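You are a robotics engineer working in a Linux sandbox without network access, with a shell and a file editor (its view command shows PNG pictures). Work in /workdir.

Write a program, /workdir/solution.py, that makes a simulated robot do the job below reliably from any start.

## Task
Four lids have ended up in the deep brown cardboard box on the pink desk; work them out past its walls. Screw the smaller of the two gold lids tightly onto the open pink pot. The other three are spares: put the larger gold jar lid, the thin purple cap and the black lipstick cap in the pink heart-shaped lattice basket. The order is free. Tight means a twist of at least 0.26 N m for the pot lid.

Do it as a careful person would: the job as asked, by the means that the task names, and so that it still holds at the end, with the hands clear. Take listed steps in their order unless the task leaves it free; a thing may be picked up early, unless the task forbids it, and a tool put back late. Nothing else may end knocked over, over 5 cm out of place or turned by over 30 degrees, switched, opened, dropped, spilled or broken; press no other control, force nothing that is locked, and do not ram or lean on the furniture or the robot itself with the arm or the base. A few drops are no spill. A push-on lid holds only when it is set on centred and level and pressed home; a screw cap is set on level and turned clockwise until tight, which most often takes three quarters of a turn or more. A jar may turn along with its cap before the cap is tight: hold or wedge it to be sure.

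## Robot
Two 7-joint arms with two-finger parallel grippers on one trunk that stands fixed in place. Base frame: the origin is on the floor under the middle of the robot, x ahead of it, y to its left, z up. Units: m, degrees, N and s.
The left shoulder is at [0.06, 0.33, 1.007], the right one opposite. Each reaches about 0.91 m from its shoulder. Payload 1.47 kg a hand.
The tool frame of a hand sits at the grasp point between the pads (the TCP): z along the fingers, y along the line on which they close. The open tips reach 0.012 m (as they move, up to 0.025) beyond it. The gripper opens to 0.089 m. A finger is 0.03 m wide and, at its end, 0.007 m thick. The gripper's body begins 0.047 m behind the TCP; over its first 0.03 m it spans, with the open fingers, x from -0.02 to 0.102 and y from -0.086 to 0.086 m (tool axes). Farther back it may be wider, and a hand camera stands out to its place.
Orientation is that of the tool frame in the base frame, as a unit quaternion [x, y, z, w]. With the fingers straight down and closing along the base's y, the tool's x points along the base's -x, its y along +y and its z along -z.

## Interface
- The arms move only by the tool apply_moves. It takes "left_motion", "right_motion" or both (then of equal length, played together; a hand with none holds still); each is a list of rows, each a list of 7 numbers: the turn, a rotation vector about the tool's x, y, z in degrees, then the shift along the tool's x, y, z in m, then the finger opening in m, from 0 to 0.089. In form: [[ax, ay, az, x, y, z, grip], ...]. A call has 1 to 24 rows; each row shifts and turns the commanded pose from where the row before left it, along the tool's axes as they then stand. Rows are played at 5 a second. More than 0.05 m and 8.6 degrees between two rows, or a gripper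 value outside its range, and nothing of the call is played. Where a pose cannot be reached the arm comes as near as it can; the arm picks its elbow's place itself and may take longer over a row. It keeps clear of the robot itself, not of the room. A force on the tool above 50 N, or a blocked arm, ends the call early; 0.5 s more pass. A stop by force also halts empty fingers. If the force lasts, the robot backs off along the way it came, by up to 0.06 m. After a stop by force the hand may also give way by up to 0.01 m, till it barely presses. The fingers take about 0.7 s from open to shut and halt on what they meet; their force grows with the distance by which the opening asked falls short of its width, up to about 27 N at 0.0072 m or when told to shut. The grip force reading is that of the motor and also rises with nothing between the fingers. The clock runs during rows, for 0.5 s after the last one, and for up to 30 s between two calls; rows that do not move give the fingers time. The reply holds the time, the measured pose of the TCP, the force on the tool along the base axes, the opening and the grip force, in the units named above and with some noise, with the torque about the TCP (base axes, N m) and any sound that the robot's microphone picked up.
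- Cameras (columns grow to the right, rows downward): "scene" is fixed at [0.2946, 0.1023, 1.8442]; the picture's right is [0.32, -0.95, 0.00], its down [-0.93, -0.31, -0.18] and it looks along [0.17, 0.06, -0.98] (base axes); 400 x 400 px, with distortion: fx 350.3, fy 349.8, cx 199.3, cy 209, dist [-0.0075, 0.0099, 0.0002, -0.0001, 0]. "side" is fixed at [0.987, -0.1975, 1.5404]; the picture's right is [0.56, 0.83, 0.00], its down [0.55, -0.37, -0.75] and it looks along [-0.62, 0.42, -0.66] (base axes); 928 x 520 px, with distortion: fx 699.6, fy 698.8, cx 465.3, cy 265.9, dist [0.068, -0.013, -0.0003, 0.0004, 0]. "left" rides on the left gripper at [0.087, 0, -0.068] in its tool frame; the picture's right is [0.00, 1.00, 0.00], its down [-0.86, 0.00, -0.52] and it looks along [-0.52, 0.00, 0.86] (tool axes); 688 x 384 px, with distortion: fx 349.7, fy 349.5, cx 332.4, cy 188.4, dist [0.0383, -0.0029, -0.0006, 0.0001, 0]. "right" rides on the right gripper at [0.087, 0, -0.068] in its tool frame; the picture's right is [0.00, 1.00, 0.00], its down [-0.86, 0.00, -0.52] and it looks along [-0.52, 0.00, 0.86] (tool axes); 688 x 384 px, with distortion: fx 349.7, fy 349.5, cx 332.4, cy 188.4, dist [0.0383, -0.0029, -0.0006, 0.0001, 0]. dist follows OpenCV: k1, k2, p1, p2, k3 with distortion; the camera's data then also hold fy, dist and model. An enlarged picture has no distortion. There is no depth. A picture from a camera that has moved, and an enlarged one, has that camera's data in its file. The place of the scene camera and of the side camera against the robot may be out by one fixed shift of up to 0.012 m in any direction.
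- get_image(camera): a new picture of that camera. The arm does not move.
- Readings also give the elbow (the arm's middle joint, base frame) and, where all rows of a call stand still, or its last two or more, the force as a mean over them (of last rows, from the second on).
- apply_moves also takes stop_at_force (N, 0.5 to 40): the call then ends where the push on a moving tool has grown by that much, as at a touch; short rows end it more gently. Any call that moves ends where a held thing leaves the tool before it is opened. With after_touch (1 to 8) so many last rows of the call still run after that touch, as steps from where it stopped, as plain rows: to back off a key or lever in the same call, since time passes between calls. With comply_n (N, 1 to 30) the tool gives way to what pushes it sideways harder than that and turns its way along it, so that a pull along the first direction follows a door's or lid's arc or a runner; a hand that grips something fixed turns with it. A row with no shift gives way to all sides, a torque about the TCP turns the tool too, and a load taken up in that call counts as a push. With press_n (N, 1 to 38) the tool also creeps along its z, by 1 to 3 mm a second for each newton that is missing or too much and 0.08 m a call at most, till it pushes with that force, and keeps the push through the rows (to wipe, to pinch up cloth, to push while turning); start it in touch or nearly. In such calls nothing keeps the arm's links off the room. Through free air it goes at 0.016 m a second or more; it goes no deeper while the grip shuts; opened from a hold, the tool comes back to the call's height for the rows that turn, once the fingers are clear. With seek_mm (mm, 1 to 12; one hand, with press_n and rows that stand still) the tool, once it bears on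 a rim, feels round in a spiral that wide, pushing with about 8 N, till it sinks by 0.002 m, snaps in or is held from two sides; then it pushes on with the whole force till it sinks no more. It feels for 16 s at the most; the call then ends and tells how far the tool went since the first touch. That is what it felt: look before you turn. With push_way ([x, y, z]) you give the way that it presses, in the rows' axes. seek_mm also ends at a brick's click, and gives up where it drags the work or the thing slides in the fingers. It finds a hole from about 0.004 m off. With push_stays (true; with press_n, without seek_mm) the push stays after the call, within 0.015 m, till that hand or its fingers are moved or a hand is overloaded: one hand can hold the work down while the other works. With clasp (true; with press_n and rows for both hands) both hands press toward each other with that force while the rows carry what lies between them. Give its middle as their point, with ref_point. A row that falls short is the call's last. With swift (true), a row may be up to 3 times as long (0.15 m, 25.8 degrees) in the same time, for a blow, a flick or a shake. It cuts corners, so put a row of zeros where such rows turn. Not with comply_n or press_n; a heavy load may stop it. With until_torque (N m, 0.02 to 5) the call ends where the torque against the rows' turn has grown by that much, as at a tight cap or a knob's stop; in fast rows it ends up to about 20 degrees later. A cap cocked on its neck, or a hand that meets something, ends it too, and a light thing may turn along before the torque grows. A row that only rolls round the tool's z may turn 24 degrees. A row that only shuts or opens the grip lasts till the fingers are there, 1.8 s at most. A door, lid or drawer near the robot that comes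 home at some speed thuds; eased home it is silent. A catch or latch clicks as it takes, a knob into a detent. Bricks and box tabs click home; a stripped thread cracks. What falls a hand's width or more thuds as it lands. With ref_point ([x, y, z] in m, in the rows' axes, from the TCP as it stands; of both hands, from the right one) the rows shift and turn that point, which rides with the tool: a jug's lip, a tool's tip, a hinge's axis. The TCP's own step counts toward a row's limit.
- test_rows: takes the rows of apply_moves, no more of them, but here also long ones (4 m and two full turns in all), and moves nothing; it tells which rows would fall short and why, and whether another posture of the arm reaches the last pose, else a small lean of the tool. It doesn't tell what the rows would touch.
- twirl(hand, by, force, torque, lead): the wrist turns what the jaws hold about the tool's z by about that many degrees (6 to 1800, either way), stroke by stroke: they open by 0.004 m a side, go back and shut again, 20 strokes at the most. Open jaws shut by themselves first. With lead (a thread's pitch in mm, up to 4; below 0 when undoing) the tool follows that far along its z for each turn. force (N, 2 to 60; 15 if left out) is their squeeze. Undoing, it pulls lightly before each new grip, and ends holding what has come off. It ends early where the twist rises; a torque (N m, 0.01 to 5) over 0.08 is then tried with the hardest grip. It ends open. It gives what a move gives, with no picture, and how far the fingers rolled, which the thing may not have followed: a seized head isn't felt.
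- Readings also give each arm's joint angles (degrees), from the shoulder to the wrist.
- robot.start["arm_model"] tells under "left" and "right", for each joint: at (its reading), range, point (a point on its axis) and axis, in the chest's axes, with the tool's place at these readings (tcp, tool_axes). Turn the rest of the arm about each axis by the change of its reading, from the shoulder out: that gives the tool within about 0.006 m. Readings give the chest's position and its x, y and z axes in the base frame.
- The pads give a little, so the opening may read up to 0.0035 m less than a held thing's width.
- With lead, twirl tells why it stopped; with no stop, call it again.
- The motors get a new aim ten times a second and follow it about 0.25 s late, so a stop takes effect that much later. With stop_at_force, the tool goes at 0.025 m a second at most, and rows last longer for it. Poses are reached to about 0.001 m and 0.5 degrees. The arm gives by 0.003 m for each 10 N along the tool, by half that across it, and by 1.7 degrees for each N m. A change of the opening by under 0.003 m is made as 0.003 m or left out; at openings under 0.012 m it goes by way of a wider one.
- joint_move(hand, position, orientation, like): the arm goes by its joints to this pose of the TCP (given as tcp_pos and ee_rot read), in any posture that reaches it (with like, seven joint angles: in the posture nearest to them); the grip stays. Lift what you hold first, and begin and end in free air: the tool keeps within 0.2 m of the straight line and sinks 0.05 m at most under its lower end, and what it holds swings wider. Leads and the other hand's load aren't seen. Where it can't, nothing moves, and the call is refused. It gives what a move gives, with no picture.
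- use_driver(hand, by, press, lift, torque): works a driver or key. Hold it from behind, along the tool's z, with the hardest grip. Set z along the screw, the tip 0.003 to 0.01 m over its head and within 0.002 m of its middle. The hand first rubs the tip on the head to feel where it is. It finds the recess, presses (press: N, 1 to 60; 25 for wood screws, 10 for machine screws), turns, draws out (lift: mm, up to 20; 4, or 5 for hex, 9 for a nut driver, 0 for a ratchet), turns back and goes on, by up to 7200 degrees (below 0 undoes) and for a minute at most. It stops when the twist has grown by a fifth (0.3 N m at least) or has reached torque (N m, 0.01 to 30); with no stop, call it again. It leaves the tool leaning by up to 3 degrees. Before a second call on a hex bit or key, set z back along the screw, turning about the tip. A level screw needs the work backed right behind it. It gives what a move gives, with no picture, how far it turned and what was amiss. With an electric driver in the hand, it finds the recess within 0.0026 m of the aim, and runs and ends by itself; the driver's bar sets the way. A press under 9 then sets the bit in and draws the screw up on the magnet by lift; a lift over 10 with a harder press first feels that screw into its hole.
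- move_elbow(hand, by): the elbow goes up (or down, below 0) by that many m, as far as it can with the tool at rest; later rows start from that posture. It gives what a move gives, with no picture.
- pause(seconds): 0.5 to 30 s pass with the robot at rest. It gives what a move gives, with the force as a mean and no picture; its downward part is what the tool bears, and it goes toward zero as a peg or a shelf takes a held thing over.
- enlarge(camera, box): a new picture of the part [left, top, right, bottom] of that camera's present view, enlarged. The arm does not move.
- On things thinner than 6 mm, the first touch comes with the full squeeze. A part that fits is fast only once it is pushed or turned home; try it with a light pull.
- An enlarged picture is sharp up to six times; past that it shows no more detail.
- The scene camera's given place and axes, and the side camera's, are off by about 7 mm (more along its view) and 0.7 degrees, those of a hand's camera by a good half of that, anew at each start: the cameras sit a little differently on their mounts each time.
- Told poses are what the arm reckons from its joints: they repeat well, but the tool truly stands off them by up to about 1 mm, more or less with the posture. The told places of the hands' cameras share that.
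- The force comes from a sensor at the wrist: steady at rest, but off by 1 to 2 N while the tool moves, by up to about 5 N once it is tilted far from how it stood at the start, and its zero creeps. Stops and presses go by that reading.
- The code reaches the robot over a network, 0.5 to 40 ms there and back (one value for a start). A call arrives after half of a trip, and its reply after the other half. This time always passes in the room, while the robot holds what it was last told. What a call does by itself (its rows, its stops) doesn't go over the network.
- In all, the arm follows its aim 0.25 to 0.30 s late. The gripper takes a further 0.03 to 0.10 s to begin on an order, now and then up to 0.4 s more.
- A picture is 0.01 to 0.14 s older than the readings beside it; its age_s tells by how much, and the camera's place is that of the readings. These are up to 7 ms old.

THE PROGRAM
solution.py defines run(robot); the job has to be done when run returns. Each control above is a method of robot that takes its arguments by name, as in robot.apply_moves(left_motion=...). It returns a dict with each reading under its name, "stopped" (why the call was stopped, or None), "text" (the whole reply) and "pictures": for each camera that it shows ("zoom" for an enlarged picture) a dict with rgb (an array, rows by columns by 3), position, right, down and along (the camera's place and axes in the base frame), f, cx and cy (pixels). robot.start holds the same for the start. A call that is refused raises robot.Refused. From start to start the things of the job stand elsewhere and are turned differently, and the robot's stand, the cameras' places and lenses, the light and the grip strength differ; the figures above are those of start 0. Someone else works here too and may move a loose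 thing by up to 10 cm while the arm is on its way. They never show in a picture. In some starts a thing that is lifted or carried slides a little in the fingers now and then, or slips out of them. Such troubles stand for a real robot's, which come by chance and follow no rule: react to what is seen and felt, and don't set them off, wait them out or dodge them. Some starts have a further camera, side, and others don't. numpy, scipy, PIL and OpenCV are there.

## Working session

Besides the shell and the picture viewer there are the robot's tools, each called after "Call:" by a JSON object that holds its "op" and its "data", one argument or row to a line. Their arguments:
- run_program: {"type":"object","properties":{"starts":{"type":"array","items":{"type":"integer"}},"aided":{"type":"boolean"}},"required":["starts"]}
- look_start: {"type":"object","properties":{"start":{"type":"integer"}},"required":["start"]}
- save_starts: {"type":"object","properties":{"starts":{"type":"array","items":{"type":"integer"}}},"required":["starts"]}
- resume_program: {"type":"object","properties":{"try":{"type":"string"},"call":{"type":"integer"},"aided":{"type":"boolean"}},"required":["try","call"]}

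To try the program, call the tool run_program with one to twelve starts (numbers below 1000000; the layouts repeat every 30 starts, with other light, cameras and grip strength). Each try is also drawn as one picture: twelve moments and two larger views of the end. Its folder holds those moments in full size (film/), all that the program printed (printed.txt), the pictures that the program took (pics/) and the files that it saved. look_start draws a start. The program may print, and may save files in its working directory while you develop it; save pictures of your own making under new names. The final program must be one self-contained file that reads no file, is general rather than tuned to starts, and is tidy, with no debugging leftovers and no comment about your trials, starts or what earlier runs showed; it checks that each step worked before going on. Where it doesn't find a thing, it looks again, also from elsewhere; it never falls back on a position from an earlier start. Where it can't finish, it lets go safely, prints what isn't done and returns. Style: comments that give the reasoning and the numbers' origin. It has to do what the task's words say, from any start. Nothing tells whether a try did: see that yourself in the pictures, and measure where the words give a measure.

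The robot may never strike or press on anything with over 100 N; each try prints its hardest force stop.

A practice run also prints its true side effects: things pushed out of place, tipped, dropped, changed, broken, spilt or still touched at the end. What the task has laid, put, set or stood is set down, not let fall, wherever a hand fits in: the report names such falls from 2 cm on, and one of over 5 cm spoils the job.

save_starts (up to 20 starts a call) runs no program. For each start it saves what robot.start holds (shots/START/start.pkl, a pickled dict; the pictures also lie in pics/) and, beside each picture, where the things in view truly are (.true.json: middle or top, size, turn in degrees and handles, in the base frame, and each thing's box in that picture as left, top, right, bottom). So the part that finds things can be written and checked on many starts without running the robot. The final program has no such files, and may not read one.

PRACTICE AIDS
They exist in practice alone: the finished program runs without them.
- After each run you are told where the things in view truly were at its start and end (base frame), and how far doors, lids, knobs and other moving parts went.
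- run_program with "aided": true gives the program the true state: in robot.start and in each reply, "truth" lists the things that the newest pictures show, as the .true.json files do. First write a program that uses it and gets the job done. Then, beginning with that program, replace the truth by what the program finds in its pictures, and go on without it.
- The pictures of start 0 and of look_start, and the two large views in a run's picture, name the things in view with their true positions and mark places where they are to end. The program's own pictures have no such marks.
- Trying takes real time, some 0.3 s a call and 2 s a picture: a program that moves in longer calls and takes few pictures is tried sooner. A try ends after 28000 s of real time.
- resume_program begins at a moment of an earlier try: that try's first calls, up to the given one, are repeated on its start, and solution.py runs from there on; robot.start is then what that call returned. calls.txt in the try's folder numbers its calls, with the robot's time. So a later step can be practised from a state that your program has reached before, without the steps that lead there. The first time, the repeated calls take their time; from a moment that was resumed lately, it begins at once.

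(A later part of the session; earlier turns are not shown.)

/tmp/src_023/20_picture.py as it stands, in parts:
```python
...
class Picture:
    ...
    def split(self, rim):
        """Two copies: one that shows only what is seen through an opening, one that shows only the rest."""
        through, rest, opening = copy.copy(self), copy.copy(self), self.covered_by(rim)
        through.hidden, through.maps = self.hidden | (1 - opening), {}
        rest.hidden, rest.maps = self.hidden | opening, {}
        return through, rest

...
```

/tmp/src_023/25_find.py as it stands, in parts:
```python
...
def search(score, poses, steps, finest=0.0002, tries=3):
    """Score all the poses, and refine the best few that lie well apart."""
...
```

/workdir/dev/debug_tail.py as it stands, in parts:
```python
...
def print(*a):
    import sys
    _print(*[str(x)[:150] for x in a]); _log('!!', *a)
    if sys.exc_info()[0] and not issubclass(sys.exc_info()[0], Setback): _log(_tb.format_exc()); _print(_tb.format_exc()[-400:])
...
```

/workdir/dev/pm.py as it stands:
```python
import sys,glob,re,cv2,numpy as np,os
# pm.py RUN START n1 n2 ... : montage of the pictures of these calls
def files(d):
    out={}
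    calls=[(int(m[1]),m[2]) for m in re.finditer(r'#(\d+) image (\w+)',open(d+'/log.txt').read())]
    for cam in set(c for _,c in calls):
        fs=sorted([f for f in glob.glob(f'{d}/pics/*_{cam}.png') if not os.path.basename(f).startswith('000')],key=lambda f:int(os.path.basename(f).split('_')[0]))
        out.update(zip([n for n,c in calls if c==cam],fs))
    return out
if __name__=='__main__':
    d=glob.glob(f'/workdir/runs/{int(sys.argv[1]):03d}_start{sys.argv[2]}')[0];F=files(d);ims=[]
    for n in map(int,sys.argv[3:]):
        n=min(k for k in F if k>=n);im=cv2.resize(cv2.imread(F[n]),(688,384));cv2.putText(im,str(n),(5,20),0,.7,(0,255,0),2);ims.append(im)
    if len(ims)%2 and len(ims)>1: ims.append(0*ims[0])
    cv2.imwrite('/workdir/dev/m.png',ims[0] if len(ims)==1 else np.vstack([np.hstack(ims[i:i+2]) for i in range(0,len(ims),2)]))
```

```bash
cd /workdir; cat > dev/sm.sh <<'E'
#!/bin/bash
# sm.sh RUN : summary of a run
for d in /workdir/runs/$1_start*; do echo "== $d"; grep -h "TWIST\|^!!\|^cpu\|sound\|heard\|DROP\|Traceback" $d/log.txt | sed -e 's/ p\[.*STOP/ STOP/' | cut -c1-170; done
E
chmod +x dev/sm.sh; dev/sm.sh 024
```

```text
== /workdir/runs/024_start10
!! put the purple cap in the basket: the purple cap slipped out of the fingers
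  #190 t327.2 apply l n24  STOP stopped in row 4 (left hand): the held thing left the tool; the commanded pose is now the measured one ['heard: thud']
!! put the lipstick cap in the basket: the lipstick cap slipped out of the fingers
!! put the lipstick cap in the basket: the lipstick cap slipped out of the fingers
   TWIST 0.399
cpu 70
== /workdir/runs/024_start13
   TWIST 0.383
cpu 49
== /workdir/runs/024_start20
!! put the jar lid in the basket: the box goes along with what is drawn over its floor
   TWIST 0.385
!! screw the lid onto the pot: the pot lid slipped out of the fingers
   TWIST 0.445
cpu 56
== /workdir/runs/024_start3
  #83 t122.7 apply l n23  STOP stopped in row 5 (left hand): the held thing left the tool; the commanded pose is now the measured one ['heard: thud']
!! put the jar lid in the basket: the jar lid slipped out of the fingers
  #111 t177.6 apply l n22  STOP stopped in row 7 (left hand): the held thing left the tool; the commanded pose is now the measured one ['heard: thud']
!! put the jar lid in the basket: the jar lid slipped out of the fingers
!! put the jar lid in the basket: the jar lid is not to be seen on the desk
!! screw the lid onto the pot: the box goes along with what is drawn over its floor
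!! put the jar lid in the basket: the jar lid slipped out of the fingers
   TWIST 0.440
cpu 78
```

```bash
cd /workdir; cat dev/lg.py; python3 dev/lg.py 024 20 'stow jar' a 40 | cut -c1-210
```

```text
import sys,glob,re
# lg.py RUN START [from-regex] [mode]: mode s = no moves except stops
d=glob.glob(f'/workdir/runs/{int(sys.argv[1]):03d}_start{sys.argv[2]}')[0];L=open(d+'/log.txt').read().split('\n')
pat=sys.argv[3] if len(sys.argv)>3 else '> stow';mode=sys.argv[4] if len(sys.argv)>4 else 's';n=int(sys.argv[5]) if len(sys.argv)>5 else 999
i=next((k for k,l in enumerate(L) if re.search(pat,l)),0);out=[]
for l in L[i:]:
    if ' image ' in l: continue
    if mode!='a':
        if l.startswith('  #') and not re.search('STOP|test|REFUSED|move_|sound|heard',l): continue
        m=re.search(r'see .* score ([\d.]+) (ERR \[(.*?)\])?',l)
        if m and float(m[1])>.5 and (not m[2] or max(abs(float(x)) for x in m[3].split()[:2])<2.05): continue
        if re.match('> (hover|take|let_go|locate)',l): continue
    l=re.sub(r'stopped in row \d+ \(\w+ hand\): ','',l).replace("the force on the tool changed by as much as was asked",'touch');l=re.sub('; the commanded.*','',l)
    l=re.sub(r"\{'stop_at_force': (.*?)\}",r'sf',l);l=re.sub(r' +',' ',l).replace(', ',',')
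    if mode!='a': l=re.sub(r' T\[.*?\]','',l)
    out.append(l[:200])
print('\n'.join(out[:n]))
mode full
> begin 
 see box [0.521 0.021 0.816 0. 0. ] score 0.44 
 #2 t6.7 apply r n24 p[0.3399,-0.3296,1.1979] a[180. -0. -0.] F[0.1,0.4,-0.1] T[-0.05,0.02,-0.01] w0.0889 g0.0 J7 5.5 e[-0.05 -0.36 1.28] 
 #3 t8.1 move_ l n0 {'by': 0.15} p[0.3259,0.2176,1.1835] a[ 0. -0. 0.] F[-0.3,-0.2,0.1] T[0.02,-0.04,0.0] w0.0889 g0.1 J7 -152.9 e[-0.03 0.39 1.28] 
 #5 t12.8 apply l n21 p[0.4882,0.0421,0.9936] a[146. 31. 0.] F[-0.6,0.2,0.5] T[0.01,-0.06,0.04] w0.0889 g0.0 J7 -9.4 e[0.05 0.31 1.3 ] 
 #8 t15.4 apply l n10 p[0.527,0.2214,1.0343] a[86. 46. -0.] F[-1.0,-0.4,1.0] T[0.18,-0.13,0.14] w0.0889 g0.0 J7 -115.4 e[0.13 0.33 1.3 ] 
 #11 t17.4 apply l n7 p[0.5169,0.0556,1.0473] a[86. 6. 0.] F[0.1,0.3,0.4] T[-0.03,0.02,0.0] w0.0889 g0.0 J7 -66.7 e[0.14 0.29 1.29] 
 #14 t20.2 apply l n11 p[0.485,0.1381,1.0526] a[155. 31. -0.] F[-0.3,-0.2,0.2] T[0.04,-0.04,0.03] w0.0889 g0.1 J7 -3.8 e[-0.01 0.35 1.3 ] 
 #17 t23.0 apply l n11 p[0.5654,0.1667,1.0481] a[226. 6. 0.] F[0.1,0.0,-0.1] T[0.0,0.01,0.0] w0.0889 g0.1 J7 68.7 e[0.15 0.3 1.29] 
 #20 t24.9 apply l n6 p[0.452,0.0502,1.0348] a[226. 46. 0.] F[0.5,0.5,-0.4] T[0.0,-0.01,-0.01] w0.0889 g0.1 J7 116.2 e[0.11 0.28 1.3 ] 
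 #23 t27.4 apply l n10 p[0.383,0.2328,1.0123] a[163. 31. -0.] F[-0.3,-0.3,-0.3] T[0.04,-0.08,0.04] w0.0889 g0.3 J7 19.5 e[-0.1 0.47 1.21] 
 mount [-0.0016 0.0032 0.0004 -0.0022 -0.0026 0.0053]
 #26 t33.4 apply l n7 p[0.3406,0.3294,1.1974] a[180. 0. 0.] F[-0.2,-0.1,0.0] T[0.03,-0.03,0.0] w0.0889 g0.0 J7 15.9 e[-0.03 0.42 1.28] 
 #28 t36.6 apply r n13 p[0.4901,-0.0033,0.9928] a[217. 31. 0.] F[-0.2,0.2,0.4] T[-0.03,-0.02,0.0] w0.0889 g0.1 J7 -1.3 e[ 0.08 -0.31 1.3 ] 
 #31 t39.8 apply r n13 p[0.4461,-0.0137,1.0343] a[139. 46. -0.] F[-0.1,0.2,-0.5] T[-0.04,-0.05,-0.01] w0.0889 g0.0 J7 115.9 e[ 0.12 -0.26 1.29] 
 #34 t41.7 apply r n7 p[0.5701,-0.1221,1.0466] a[139. 6. 0.] F[-0.2,0.2,0.2] T[-0.03,-0.04,0.0] w0.0889 g0.1 J7 69.7 e[ 0.17 -0.3 1.28] 
 #37 t44.5 apply r n11 p[0.4858,-0.0974,1.0524] a[208. 31. 0.] F[0.0,-0.3,-0.4] T[0.05,-0.02,0.04] w0.0889 g0.0 J7 -5.4 e[ 0. -0.33 1.3 ] 
 #40 t47.3 apply r n11 p[0.5114,-0.0152,1.0474] a[278. 6. -0.] F[0.0,-0.1,0.3] T[0.01,-0.01,0.0] w0.0889 g0.0 J7 -65.3 e[ 0.16 -0.28 1.28] 
 #43 t49.1 apply r n6 p[0.5363,-0.1776,1.0355] a[279. 46. 0.] F[-0.2,0.1,0.0] T[-0.01,-0.02,0.03] w0.0889 g0.1 J7 -113.7 e[ 0.14 -0.33 1.29] 
 #46 t51.9 apply r n11 p[0.3847,-0.1941,1.0129] a[203. 31. -0.] F[0.0,0.1,-0.2] T[0.01,-0.02,0.02] w0.0889 g0.1 J7 -27.0 e[-0.15 -0.28 1.22] 
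 mount [-0.0015 -0.005 0.0048 0.0035 -0.0024 0.0039]
 see jar lid [0.5452 0.0692 0.7883 0. 0. ] score 0.79 ERR [ 0.2 -0.8 2.3] tilt 0 yaw -90.0
 see jar lid [0.5446 0.0714 0.7883 0. 0. ] score 0.69 ERR [-0.4 1.4 2.3] tilt 0 yaw -90.0
 see jar lid [0.5458 0.0686 0.7883 0. 0. ] score 0.65 ERR [ 0.8 -1.4 2.3] tilt 0 yaw -90.0
 see jar lid [0.5449 0.0695 0.7883 0. 0. ] score 0.68 ERR [-0.1 -0.5 2.3] tilt 0 yaw -90.0
 see jar lid [0.5458 0.0704 0.7883 0. 0. ] score 0.60 ERR [0.7 0.4 2.3] tilt 0 yaw -90.0
 see jar lid [0.5457 0.0708 0.7883 0. 0. ] score 0.76 ERR [0.7 0.8 2.3] tilt 0 yaw -90.0
 see jar lid [0.5444 0.0705 0.7883 0. 0. ] score 0.40 ERR [-0.6 0.5 2.3] tilt 0 yaw -90.0
 see jar lid [ 0.4428 -0.0959 0.7843 0. 0. ] score 0.02 ERR [-102.3 -165.9 -1.7] tilt 0 yaw -90.0
 see jar lid [0.5446 0.0713 0.7883 0. 0. ] score 0.72 ERR [-0.4 1.3 2.3] tilt 0 yaw -90.0
 see jar lid [0.545 0.068 0.7883 0. 0. ] score 0.47 ERR [ 0. -2. 2.3] tilt 0 yaw -90.0
 see jar lid [ 0.4366 -0.08 0.7843 0. 0. ] score 0.14 ERR [-108.4 -150. -1.7] tilt 0 yaw -90.0
 see jar lid [0.5474 0.0656 0.7883 0. 0. ] score 0.44 ERR [ 2.4 -4.4 2.3] tilt 0 yaw -90.0
 see jar lid [ 0.5675 -0.0998 0.7843 0. 0. ] score 0.15 ERR [ 22.5 -169.8 -1.7] tilt 0 yaw -90.0
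 see jar lid [0.5445 0.0725 0.7883 0. 0. ] score 0.57 ERR [-0.5 2.5 2.3] tilt 0 yaw -90.0
 see jar lid [0.5449 0.0721 0.7883 0. 0. ] score 0.67 ERR [-0.1 2.1 2.3] tilt 0 yaw -90.0
 see jar lid [0.5444 0.0717 0.7883 0. 0. ] score 0.51 ERR [-0.6 1.7 2.3] tilt 0 yaw -90.0
 see jar lid [ 0.5591 -0.0434 0.7883 0. 0. ] score 0.23 ERR [ 14.1 -113.4 2.3] tilt 0 yaw -90.0
 see jar lid [0.4276 0.001 0.7843 0. 0. ] score 0.08 ERR [-117.4 -69. -1.7] tilt 0 yaw -90.0
```

```bash
cd /workdir; python3 dev/lg.py 024 20 'stow +jar' s 200 | grep -v "see \(purple\|lipstick\|pot\)" | head -70 | cut -c1-170;  grep -h "see box" runs/024_start20/log.txt | cut -c1-120
```

```text
> stow jar lid
 see basket [ 0.6716 0.4236 0.7773 42.125 0. ] score 0.15 ERR [ 58.6 36.6 -58.7] tilt 0 yaw -90.0
 see basket [0.3841 0.0154 0.7773 5. 0. ] score 0.22 ERR [-228.9 -371.6 -1.7] tilt None yaw -90.0
 #56 t70.0 move_ l n0 {'by': 0.15} p[0.361,0.2768,1.0786] a[170. 31. 0.] F[-0.4,-0.1,-0.3] w0.0889 g0.1 J7 14.6 e[-0.15 0.45 1.18] 
 see basket [ 0.4669 -0.2306 0.7773 88.125 0. ] score 0.22 ERR [-146.1 -617.6 -1.7] tilt None yaw -90.0
 see basket [ 0.3862 -0.0355 0.7773 -1.625 0. ] score 0.19 ERR [-226.8 -422.5 -1.7] tilt None yaw -90.0
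 see basket [ 0.5237 -0.1408 0.7773 90.5 0. ] score 0.31 ERR [ -89.3 -527.8 -1.7] tilt None yaw -90.0
 see basket [ 0.5047 -0.125 0.7773 90. 0. ] score 0.15 ERR [-108.3 -512. -1.7] tilt None yaw -90.0
 see basket [ 0.5166 -0.1415 0.7773 91. 0. ] score 0.37 ERR [ -96.4 -528.5 -1.7] tilt None yaw -90.0
 see basket [ 0.46 -0.1298 0.7773 88.25 0. ] score 0.15 ERR [-153. -516.8 -1.7] tilt None yaw -90.0
 see basket [ 0.614 0.3875 0.7773 -0.25 0. ] score 0.50 ERR [ 1. 0.5 -58.7] tilt 0 yaw -90.0
 see box [ 0.4906 -0.0089 0.8223 90.25 0. ] score 0.49 ERR [-29.4 -28.9 2.3] tilt 0 yaw -90.0
 see jar lid [0.5449 0.0692 0.7883 0. 0. ] score 0.44 ERR [-0.1 -0.8 2.3] tilt 0 yaw -90.0
 see jar lid [0.545 0.0692 0.7883 0. 0. ] score 0.44 ERR [-0. -0.8 2.3] tilt 0 yaw -90.0
 see jar lid [0.5225 0.0896 0.7843 0. 0. ] score 0.14 ERR [-22.5 19.6 -1.7] tilt 0 yaw -90.0
> pick left jar lid 
 plan_grasp [0.5453 0.0724 0.8051] [268. 31. 0.] room -0.0168 w0.082 [0. 0. 0.]
 plan_grasp [0.5036 0.0112 0.8052] [315. 32. 0.] room 0.0120 w0.082 [-0.0396 -0.06 -0. ]
> slide left jar lid 
!! put the jar lid in the basket: the box goes along with what is drawn over its floor
> make_safe 
> stow purple cap
> pick left purple cap 
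 plan_grasp [0.4751 0.0791 0.8502] [185. 0. 0.] room 0.0120 w0.016 [0. 0. 0.]
 plan_grasp [0.4751 0.0791 0.8502] [185. 0. 0.] room 0.0120 w0.016 [0. 0. 0.]
 plan_stowing [0.6112 0.4264 0.8513] [345. 0. -0.] room 0.0032 w0.0 None
 see basket [ 0.6132 0.3871 0.7773 179.75 0. ] score 0.37 ERR [ 0.2 0.1 -58.7] tilt 0 yaw -90.0
 #108 t143.5 apply l n16 sf p[0.6114,0.4268,0.8575] a[345. 0. -0.] F[0.3,-0.1,1.0] w0.0161 g27.7 J7 141.5 e[0.24 0.29 1.24] H[-1.1 -0.1 8. ]/0/0 STOP touch
> stow lipstick cap
> pick left lipstick cap 
 plan_grasp [0.4858 0.0184 0.8332] [202. 0. 0.] room 0.0120 w0.022 [0. 0. 0.]
 plan_grasp [0.4858 0.0184 0.8332] [202. 0. 0.] room 0.0120 w0.022 [0. 0. 0.]
 plan_stowing [0.6128 0.3837 0.8339] [345. -0. 0.] room 0.0030 w0.0 None
 see basket [ 0.6129 0.3866 0.7773 179.875 0. ] score 0.41 ERR [ -0.1 -0.4 -58.7] tilt 0 yaw -90.0
 #132 t190.3 apply l n16 sf p[0.6133,0.3841,0.8317] a[345. -0. 0.] F[0.2,-0.2,0.6] w0.0213 g28.0 J7 144.5 e[0.24 0.28 1.24] H[-1.6 0.3 0.1]/0/0 STOP touch
 see basket [ 0.6134 0.3869 0.7773 -0.375 0. ] score 0.40 ERR [ 0.4 -0.1 -58.7] tilt 0 yaw -90.0
> close_pot 
> pick right pot lid 
 plan_grasp [ 0.5492 -0.0399 0.8049] [134. 0. 0.] room -0.0049 w0.061 [0. 0. 0.]
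> slide right pot lid 
 plan_grasp [ 0.5252 -0.0262 0.8049] [309. 0. 0.] room 0.0120 w0.061 [-0.024 0.0137 -0. ]
 plan_slide [ 0.5411 -0.0452 0.8195] [270. 0. 0.] room 0.0120 w0.0 [-0.0333 0.0191 -0. ]
 #153 t229.6 apply r n19 sf p[0.5416,-0.0436,0.8174] a[270. -0. -0.] F[-0.2,0.0,0.1] w0.0 g22.2 J7 -40.0 e[ 0.26 -0.31 1.22] STOP touch
 level -0.0021 -> 0.7751
 see jar lid [0.5442 0.0724 0.7861 0. 0. ] score 0.60 ERR [-0.8 2.4 0.1] tilt 0 yaw -90.0
 see jar lid [0.5441 0.0725 0.7861 0. 0. ] score 0.60 ERR [-0.9 2.5 0.1] tilt 0 yaw -90.0
 plan_grasp [ 0.5261 -0.0247 0.8028] [310. 0. 0.] room 0.0119 w0.061 [0. 0. 0.]
 plan_grasp [ 0.5261 -0.0247 0.8028] [310. 0. 0.] room 0.0119 w0.061 [0. 0. 0.]
 #166 t255.6 apply r n12 sf p[0.529,-0.0233,0.7965] a[310. -0. -0.] F[-0.4,0.0,0.5] w0.0741 g0.0 J7 -75.7 e[ 0.27 -0.31 1.21] STOP touch
 level +0.0000 -> 0.7752
> seat_lid right
 plan_stroke [0.3739 0.0123 0.8337] [212. 0. 0.] room 0.0085 w0.0 70
 #174 t267.5 apply r n12 sf p[0.3734,0.013,0.8364] a[212. 0. -0.] F[0.0,0.1,0.3] w0.0608 g27.7 J7 24.6 e[ 0.16 -0.28 1.28] H[-0.1 0.4 0.8]/0/0 STOP touch
> run_down right
 plan_stroke [0.3739 0.0135 0.8337] [213. 0. 0.] room 0.0085 w0.0 70
> grip_lid right 
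> tighten 
 plan_tightening [0.3743 0.0148 0.8337] [201. 0. 0.] room 0.0120 w0.0 [(array([0.3616,0.0398,0.8518]),array([247.,-28.,3.])),(array([0.3527,0.0105,0.8155]),array([253.,62
 #187 t291.5 move_ l n0 {'by': 0.15} p[0.3406,0.3298,1.1962] a[180. 0. -0.] F[-0.2,-0.2,0.2] w0.0889 g0.0 J7 14.5 e[-0.04 0.41 1.28] 
> grip_lid left 
 #198 t310.6 move_ r n0 {'by': 0.15} p[0.3156,-0.1158,0.886] a[253. 62. 0.] F[-0.1,0.3,-0.2] w0.0728 g0.1 J7 -140.1 e[-0.03 -0.37 1.29] 
> twist left 
> regrip left 
> regrip left 
> regrip left 
> regrip left 
> regrip left 
 #224 t358.4 apply l n10 {'until_torque': 0.15} p[0.3615,0.0397,0.8526] a[227. -25. 13.] F[-1.3,1.0,0.3] w0.0603 g27.5 J7 42.3 e[0.09 0.31 1.3 ] H[ 1.7 -0.4 3.5]/28/28 ST
> regrip left 
 TWIST 0.385
   see box [0.521 0.021 0.816 0.    0.   ] score 0.44 
   see box [0.5204 0.0194 0.8223 0.     0.    ] score 0.58 ERR [ 0.4 -0.6  2.3] tilt 0 yaw -90.0
   see box [ 0.5191  0.0191  0.8223 -0.125   0.    ] score 0.85 ERR [-0.9 -0.9  2.3] tilt 0 yaw -90.0
   see box [ 0.4906 -0.0089  0.8223 90.25    0.    ] score 0.49 ERR [-29.4 -28.9   2.3] tilt 0 yaw -90.0
   see box [ 0.5197  0.0193  0.8223 -0.0625  0.    ] score 0.84 ERR [-0.3 -0.7  2.3] tilt 0 yaw -90.0
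   see box [ 0.5196  0.0193  0.8223 -0.0625  0.    ] score 0.88 ERR [-0.4 -0.7  2.3] tilt 0 yaw -90.0
   see box [ 0.5192  0.0211  0.8223 -0.125   0.    ] score 0.90 ERR [-0.8  1.1  2.3] tilt 0 yaw -90.0
   see box [ 0.5188  0.0213  0.8201 -0.3125  0.    ] score 0.81 ERR [-1.2  1.3  0.1] tilt 0 yaw -90.0
   see box [0.5196 0.0199 0.8202 0.625  0.    ] score 0.58 ERR [-0.4 -0.1  0.2] tilt 0 yaw -90.0
   see box [0.5201 0.0194 0.8202 0.125  0.    ] score 0.88 ERR [ 0.1 -0.6  0.2] tilt 0 yaw -90.0
```

```bash
cd /workdir; grep -n "image\|see basket\|see box\|^> " runs/024_start20/log.txt | awk -F: '$1>100' | head -48 | cut -c1-110 | tail -34; python3 dev/pm.py 24 20 52 55 59 62 65 68 71 74 77 80
```

```text
156:  #72 image left
157:   see basket [ 0.5047 -0.125   0.7773 90.      0.    ] score 0.15 ERR [-108.3 -512.    -1.7] tilt None ya
160:  #77 image right
161:   see basket [ 0.5166 -0.1415  0.7773 91.      0.    ] score 0.37 ERR [ -96.4 -528.5   -1.7] tilt None ya
164:  #82 image left
165:   see basket [ 0.46   -0.1298  0.7773 88.25    0.    ] score 0.15 ERR [-153.  -516.8   -1.7] tilt None ya
167:  #85 image left
168:   see basket [ 0.614   0.3875  0.7773 -0.25    0.    ] score 0.50 ERR [  1.    0.5 -58.7] tilt 0 yaw -90.
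170:  #88 image left
171:   see basket [  0.613    0.3864   0.7773 179.625    0.    ] score 0.52 ERR [ -0.   -0.6 -58.7] tilt 0 yaw
172:> locate  left jar lid
174:  #91 image left
175:   see box [ 0.4906 -0.0089  0.8223 90.25    0.    ] score 0.49 ERR [-29.4 -28.9   2.3] tilt 0 yaw -90.0
182:> pick  left jar lid 
185:> slide  left jar lid 
187:> make_safe 
188:> stow  purple cap
189:> locate  left purple cap
191:  #94 image left
192:   see box [ 0.5197  0.0193  0.8223 -0.0625  0.    ] score 0.84 ERR [-0.3 -0.7  2.3] tilt 0 yaw -90.0
198:> pick  left purple cap 
200:> hover  left purple cap 
203:  #97 image left
208:> take  left purple cap 
211:> hover  left basket 
214:  #105 image left
215:   see basket [  0.6132   0.3871   0.7773 179.75     0.    ] score 0.37 ERR [  0.2   0.1 -58.7] tilt 0 yaw
219:> let_go  left
225:  #115 image left
227:   see basket [  0.6129   0.3862   0.7773 179.875    0.    ] score 0.52 ERR [ -0.1  -0.8 -58.7] tilt 0 yaw
228:> stow  lipstick cap
229:> locate  left lipstick cap
231:  #118 image left
232:   see box [ 0.5196  0.0193  0.8223 -0.0625  0.    ] score 0.88 ERR [-0.4 -0.7  2.3] tilt 0 yaw -90.0
```

View /workdir/dev/m.png

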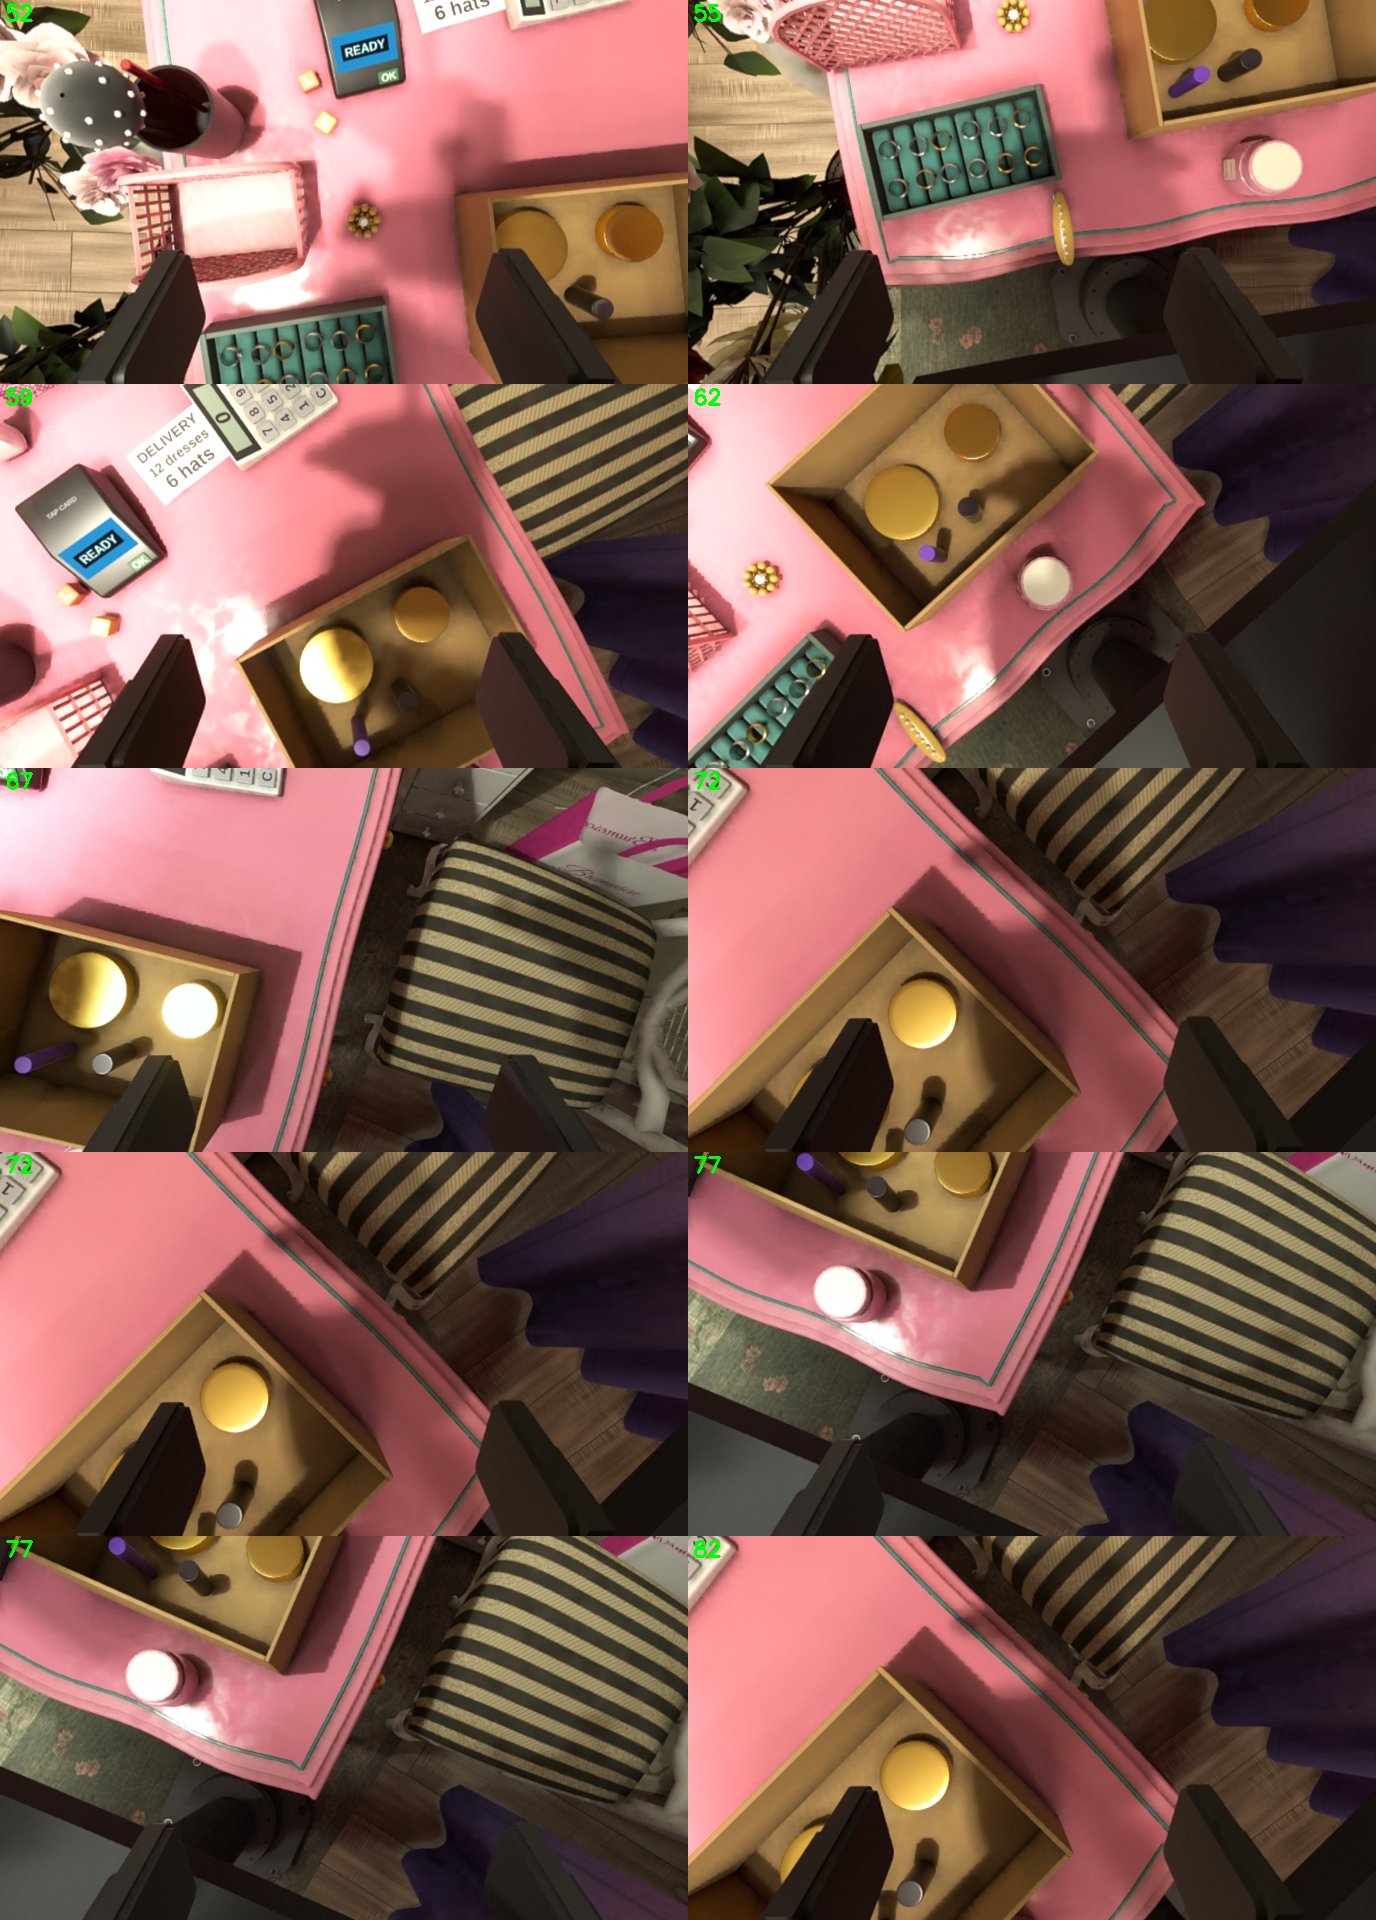

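```bash
cd /workdir; grep -h "see box" runs/02[34]_start*/log.txt | awk '{print}' | python3 -c "
import sys,re
for l in sys.stdin:
    m=re.search(r'score ([\d.]+) ERR \[(.*?)\]',l)
    if m and (float(m[1])<.55 or max(abs(float(x)) for x in m[2].split()[:2])>3): print(l.strip()[:110])
"; python3 dev/lg.py 024 3 'stow +jar' s 300 | grep -v "see \(purple\|lipstick\|pot\|basket\)" | head -80 | cut -c1-165; python3 dev/pm.py 24 20 91
```

```text
see box [0.5709 0.0205 0.8196 0.     0.    ] score 0.54 ERR [ 0.9  0.5 -0.4] tilt 0 yaw -90.0
see box [ 0.4906 -0.0089  0.8223 90.25    0.    ] score 0.49 ERR [-29.4 -28.9   2.3] tilt 0 yaw -90.0
see box [ 0.5186  0.019   0.8192 -0.25    0.    ] score 0.49 ERR [-1.4 -1.  -0.8] tilt 0 yaw -90.0
see box [ 0.5186  0.0188  0.8192 -0.125   0.    ] score 0.51 ERR [-1.4 -1.3 -0.8] tilt 0 yaw -90.0
see box [ 0.5185 -0.0037  0.8192 -0.125   0.    ] score 0.48 ERR [ -1.5 -23.8  -0.8] tilt 0 yaw -90.0
see box [ 0.4916 -0.0104  0.8192 89.9375  0.    ] score 0.60 ERR [-28.4 -30.4  -0.8] tilt 0 yaw -90.0
see box [ 0.4877 -0.0095  0.8192 89.875   0.    ] score 0.52 ERR [-32.3 -29.5  -0.8] tilt 0 yaw -90.0
> stow jar lid
> pick left jar lid 
 plan_grasp [0.5461 0.0709 0.8008] [210. 30. 0.] room 0.0031 w0.082 [0. 0. 0.]
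 plan_grasp [0.558 0.0557 0.801 ] [201. 32. 0.] room 0.0096 w0.082 [ 0.0122 -0.0144 0. ]
> slide left jar lid 
 plan_grasp [0.558 0.0557 0.801 ] [201. 32. 0.] room 0.0096 w0.082 [ 0.0122 -0.0144 0. ]
 plan_slide [0.54 0.0712 0.8153] [180. 0. 0.] room 0.0120 w0.0 [ 0.017 -0.02 0. ]
 see jar lid [0.5428 0.069 0.784 0. 0. ] score 0.51 ERR [-2.3 -1. -2. ] tilt 0 yaw -90.0
 see jar lid [0.5428 0.0689 0.784 0. 0. ] score 0.57 ERR [-2.2 -1.1 -2. ] tilt 0 yaw -90.0
 #65 t92.0 apply l n19 sf p[0.5399,0.0709,0.8166] a[180. -0. -0.] F[-0.2,0.0,1.4] w0.0 g14.5 J7 19.8 e[0.19 0.21 1.25] STOP touch
 level +0.0013 -> 0.7743
 see jar lid [0.5545 0.0554 0.7853 0. 0. ] score 0.69 ERR [-2.5 -0.6 -0.7] tilt 0 yaw -90.0
 see jar lid [0.5545 0.0555 0.7853 0. 0. ] score 0.69 ERR [-2.5 -0.5 -0.7] tilt 0 yaw -90.0
 plan_grasp [0.5574 0.0565 0.8022] [201. 31. 0.] room 0.0096 w0.082 [0. 0. 0.]
 plan_grasp [0.5574 0.0565 0.8022] [201. 31. 0.] room 0.0096 w0.082 [0. 0. 0.]
 #78 t115.9 apply l n11 sf p[0.5584,0.0566,0.7966] a[201. 31. 0.] F[-0.4,0.0,0.7] w0.0888 g0.1 J7 97.2 e[0.19 0.2 1.25] STOP touch
 level -0.0003 -> 0.7741
 plan_stowing [0.6007 0.3964 0.83 ] [ 4. -0. 9.] room 0.0030 w0.0 None
 #83 t122.7 apply l n23 p[0.5641,0.1093,0.9455] a[225. 25. 10.] F[-0.1,-0.1,0.5] w0.0 g16.6 J7 97.5 e[0.13 0.28 1.29] H[-86.4 -17.9 117.2]/0/12 STOP the held thing l
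!! put the jar lid in the basket: the jar lid slipped out of the fingers
> make_safe 
> stow jar lid
 see jar lid [0.5456 0.0778 0.7851 0. 0. ] score 0.71 ERR [-2.4 -0.2 -0.9] tilt 0 yaw -85.0
> pick left jar lid 
 plan_grasp [0.5479 0.0798 0.802 ] [220. 31. 0.] room 0.0022 w0.082 [0. 0. 0.]
 plan_grasp [0.5578 0.0565 0.802 ] [201. 32. 0.] room 0.0097 w0.082 [ 0.0095 -0.0223 0. ]
> slide left jar lid 
 plan_grasp [0.5578 0.0565 0.802 ] [201. 32. 0.] room 0.0097 w0.082 [ 0.0095 -0.0223 0. ]
 plan_slide [0.542 0.0719 0.8163] [180. 0. 0.] room 0.0120 w0.0 [ 0.0132 -0.031 0. ]
 #93 t146.5 apply l n18 sf p[0.5426,0.0713,0.8164] a[180. -0. 0.] F[-0.3,0.0,0.8] w0.0 g14.7 J7 19.1 e[0.19 0.21 1.25] STOP touch
 level +0.0001 -> 0.7741
 see jar lid [0.5548 0.0565 0.7851 0. 0. ] score 0.71 ERR [-2.2 -0.5 -0.9] tilt 0 yaw -85.0
 plan_grasp [0.5576 0.0576 0.8021] [202. 32. 0.] room 0.0091 w0.082 [0. 0. 0.]
 plan_grasp [0.5576 0.0576 0.8021] [202. 32. 0.] room 0.0091 w0.082 [0. 0. 0.]
 #106 t170.6 apply l n11 sf p[0.5584,0.057,0.7968] a[202. 32. 0.] F[-0.4,0.4,0.9] w0.0888 g0.0 J7 99.5 e[0.19 0.21 1.25] STOP touch
 level +0.0001 -> 0.7742
 plan_stowing [0.6003 0.3976 0.8305] [ 0. 0. 11.] room 0.0030 w0.0 None
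 #111 t177.6 apply l n22 p[0.5706,0.1519,0.9544] a[244. 20. 14.] F[0.3,-0.1,0.4] w0.0 g10.7 J7 107.9 e[0.13 0.29 1.29] H[-165.8 -15.9 96.8]/10/18 STOP the held thing
!! put the jar lid in the basket: the jar lid slipped out of the fingers
> make_safe 
> stow jar lid
 see jar lid [0.5331 0.0242 0.7852 0. 0. ] score 0.28 ERR [-1.9 0.2 -7.8] tilt 10 yaw 3.0
 see jar lid [0.5976 0.0997 0.7812 0. 0. ] score 0.27 ERR [ 62.6 75.7 -11.8] tilt 10 yaw 3.0
 see box [ 0.5186 0.019 0.8192 -0.25 0. ] score 0.49 ERR [-1.4 -1. -0.8] tilt 0 yaw -90.0
 see jar lid [0.5333 0.0244 0.7852 0. 0. ] score 0.36 ERR [-1.7 0.4 -7.8] tilt 10 yaw 3.0
 see jar lid [0.5273 0.265 0.7812 0. 0. ] score 0.20 ERR [ -7.7 241. -11.8] tilt 10 yaw 3.0
 see jar lid [0.5326 0.0238 0.7852 0. 0. ] score 0.55 ERR [-2.4 -0.2 -7.8] tilt 10 yaw 3.0
 see jar lid [0.533 0.0228 0.7852 0. 0. ] score 0.50 ERR [-2. -1.2 -7.8] tilt 10 yaw 3.0
 see jar lid None score 0.00 
 see jar lid [0.5331 0.0227 0.7852 0. 0. ] score 0.44 ERR [-1.9 -1.3 -7.8] tilt 10 yaw 3.0
 see jar lid None score 0.00 
 see jar lid None score 0.00 
 see jar lid [0.4372 0.2556 0.7812 0. 0. ] score 0.16 ERR [-97.8 231.6 -11.8] tilt 10 yaw 3.0
 see jar lid [0.5352 0.0115 0.7852 0. 0. ] score 0.31 ERR [ 0.2 -12.5 -7.8] tilt 10 yaw 3.0
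 see jar lid [0.4639 0.2682 0.7812 0. 0. ] score 0.15 ERR [-71.1 244.2 -11.8] tilt 10 yaw 3.0
 see jar lid [0.5304 0.0286 0.7852 0. 0. ] score 0.47 ERR [-4.6 4.6 -7.8] tilt 10 yaw 3.0
 see jar lid [0.4675 0.1154 0.7812 0. 0. ] score 0.24 ERR [-67.5 91.4 -11.8] tilt 10 yaw 3.0
 see jar lid [0.533 0.0229 0.7852 0. 0. ] score 0.47 ERR [-2. -1.1 -7.8] tilt 10 yaw 3.0
 see jar lid None score 0.00 
 see box [ 0.5176 0.019 0.8192 -0.25 0. ] score 0.87 ERR [-2.4 -1. -0.8] tilt 0 yaw -90.0
 see jar lid [0.5327 0.0228 0.7852 0. 0. ] score 0.47 ERR [-2.3 -1.2 -7.8] tilt 10 yaw 3.0
 see jar lid None score 0.00 
 see jar lid [0.5357 0.024 0.7852 0. 0. ] score 0.45 ERR [ 0.7 -0. -7.8] tilt 10 yaw 3.0
 see jar lid [ 0.603 -0.0644 0.7812 0. 0. ] score 0.18 ERR [ 68. -88.4 -11.8] tilt 10 yaw 3.0
 see jar lid [0.5358 0.0231 0.7852 0. 0. ] score 0.47 ERR [ 0.8 -0.9 -7.8] tilt 10 yaw 3.0
 see jar lid [ 0.4729 -0.0947 0.7812 0. 0. ] score 0.14 ERR [ -62.1 -118.7 -11.8] tilt 10 yaw 3.0
 see box [ 0.5185 -0.0037 0.8192 -0.125 0. ] score 0.48 ERR [ -1.5 -23.8 -0.8] tilt 0 yaw -90.0
 see jar lid [ 0.5575 -0.0308 0.7852 0. 0. ] score 0.34 ERR [ 22.5 -54.8 -7.8] tilt 10 yaw 3.0
 see jar lid [0.4187 0.1171 0.7812 0. 0. ] score 0.30 ERR [-116.3 93.1 -11.8] tilt 10 yaw 3.0
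 see jar lid None score 0.00 
 see jar lid [0.5691 0.1104 0.7812 0. 0. ] score 0.27 ERR [ 34.1 86.4 -11.8] tilt 10 yaw 3.0
 see jar lid [0.5282 0.019 0.7852 0. 0. ] score 0.16 ERR [-6.8 -5. -7.8] tilt 10 yaw 3.0
 see jar lid [0.4091 0.0743 0.7812 0. 0. ] score 0.28 ERR [-125.9 50.3 -11.8] tilt 10 yaw 3.0
 see jar lid [ 0.5375 -0.0342 0.7852 0. 0. ] score 0.35 ERR [ 2.5 -58.2 -7.8] tilt 10 yaw 3.0
 see jar lid [0.4627 0.1076 0.7812 0. 0. ] score 0.32 ERR [-72.3 83.6 -11.8] tilt 10 yaw 3.0
 see jar lid [0.5299 0.0161 0.7852 0. 0. ] score 0.36 ERR [-5.1 -7.9 -7.8] tilt 10 yaw 3.0
 see jar lid [0.5754 0.2238 0.7812 0. 0. ] score 0.29 ERR [ 40.4 199.8 -11.8] tilt 10 yaw 3.0
 see jar lid [0.5331 0.0224 0.7852 0. 0. ] score 0.50 ERR [-1.9 -1.6 -7.8] tilt 10 yaw 3.0
 see jar lid None score 0.00 
 see jar lid [ 0.5605 -0.0333 0.7852 0. 0. ] score 0.45 ERR [ 25.5 -57.3 -7.8] tilt 10 yaw 3.0
```

View /workdir/dev/m.png

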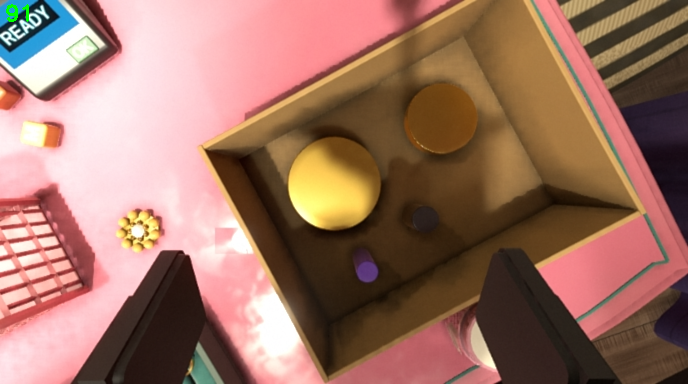

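```bash
cd /workdir; grep -n "image\|^> \|^!!" runs/024_start3/log.txt | sed -e 's/^[0-9]*: *//' | tr '\n' ' ' | sed -e 's/image //g' | tr -s ' ' | cut -c600-3600; python3 dev/pm.py 24 3 114 117 120 123
```

```text
 locate left jar lid #100 left > hover left jar lid #103 left > take left jar lid > hover left basket !! put the jar lid in the basket: the jar lid slipped out of the fingers > make_safe > stow jar lid > locate left jar lid #115 left #118 left #121 left #124 left #127 left #130 left #133 left #136 left #139 left #142 left #145 left #148 left #151 left #156 right #159 right #164 left #167 left #170 left #173 left #176 left #179 left #182 left #187 right #190 right !! put the jar lid in the basket: the jar lid is not to be seen on the desk > make_safe > stow purple cap > locate left purple cap #195 left > pick left purple cap > hover left purple cap #198 left > take left purple cap > hover left basket #206 left > let_go left #216 left > stow lipstick cap > locate left lipstick cap #219 left > pick left lipstick cap > hover left lipstick cap #222 left > take left lipstick cap > hover left basket #230 left > let_go left #240 left #243 left > close_pot > locate right pot lid #248 right > pick right pot lid > slide right pot lid !! screw the lid onto the pot: the box goes along with what is drawn over its floor > make_safe > stow jar lid > locate left jar lid #253 left #256 left #259 left > pick left jar lid > hover left jar lid #262 left > take left jar lid > hover left basket !! put the jar lid in the basket: the jar lid slipped out of the fingers > make_safe > stow jar lid > locate left jar lid #274 left #277 left > pick left jar lid > hover left jar lid #280 left > take left jar lid > hover left basket #290 left > hover left basket #295 left > let_go left #304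 left > close_pot > locate right pot lid #309 right > pick right pot lid > slide right pot lid > hover right pot lid #312 right > locate right pot lid #322 right > hover right pot lid #325 right > take right pot lid > seat_lid right > hover right pot #334 right > run_down right > grip_lid right > take right pot lid > let_go right > tighten > hover left pot lid #351 left > grip_lid left > take left pot lid > twist left > regrip left > regrip left > regrip left > regrip left > regrip left > regrip left > put_back left > let_go left 
```

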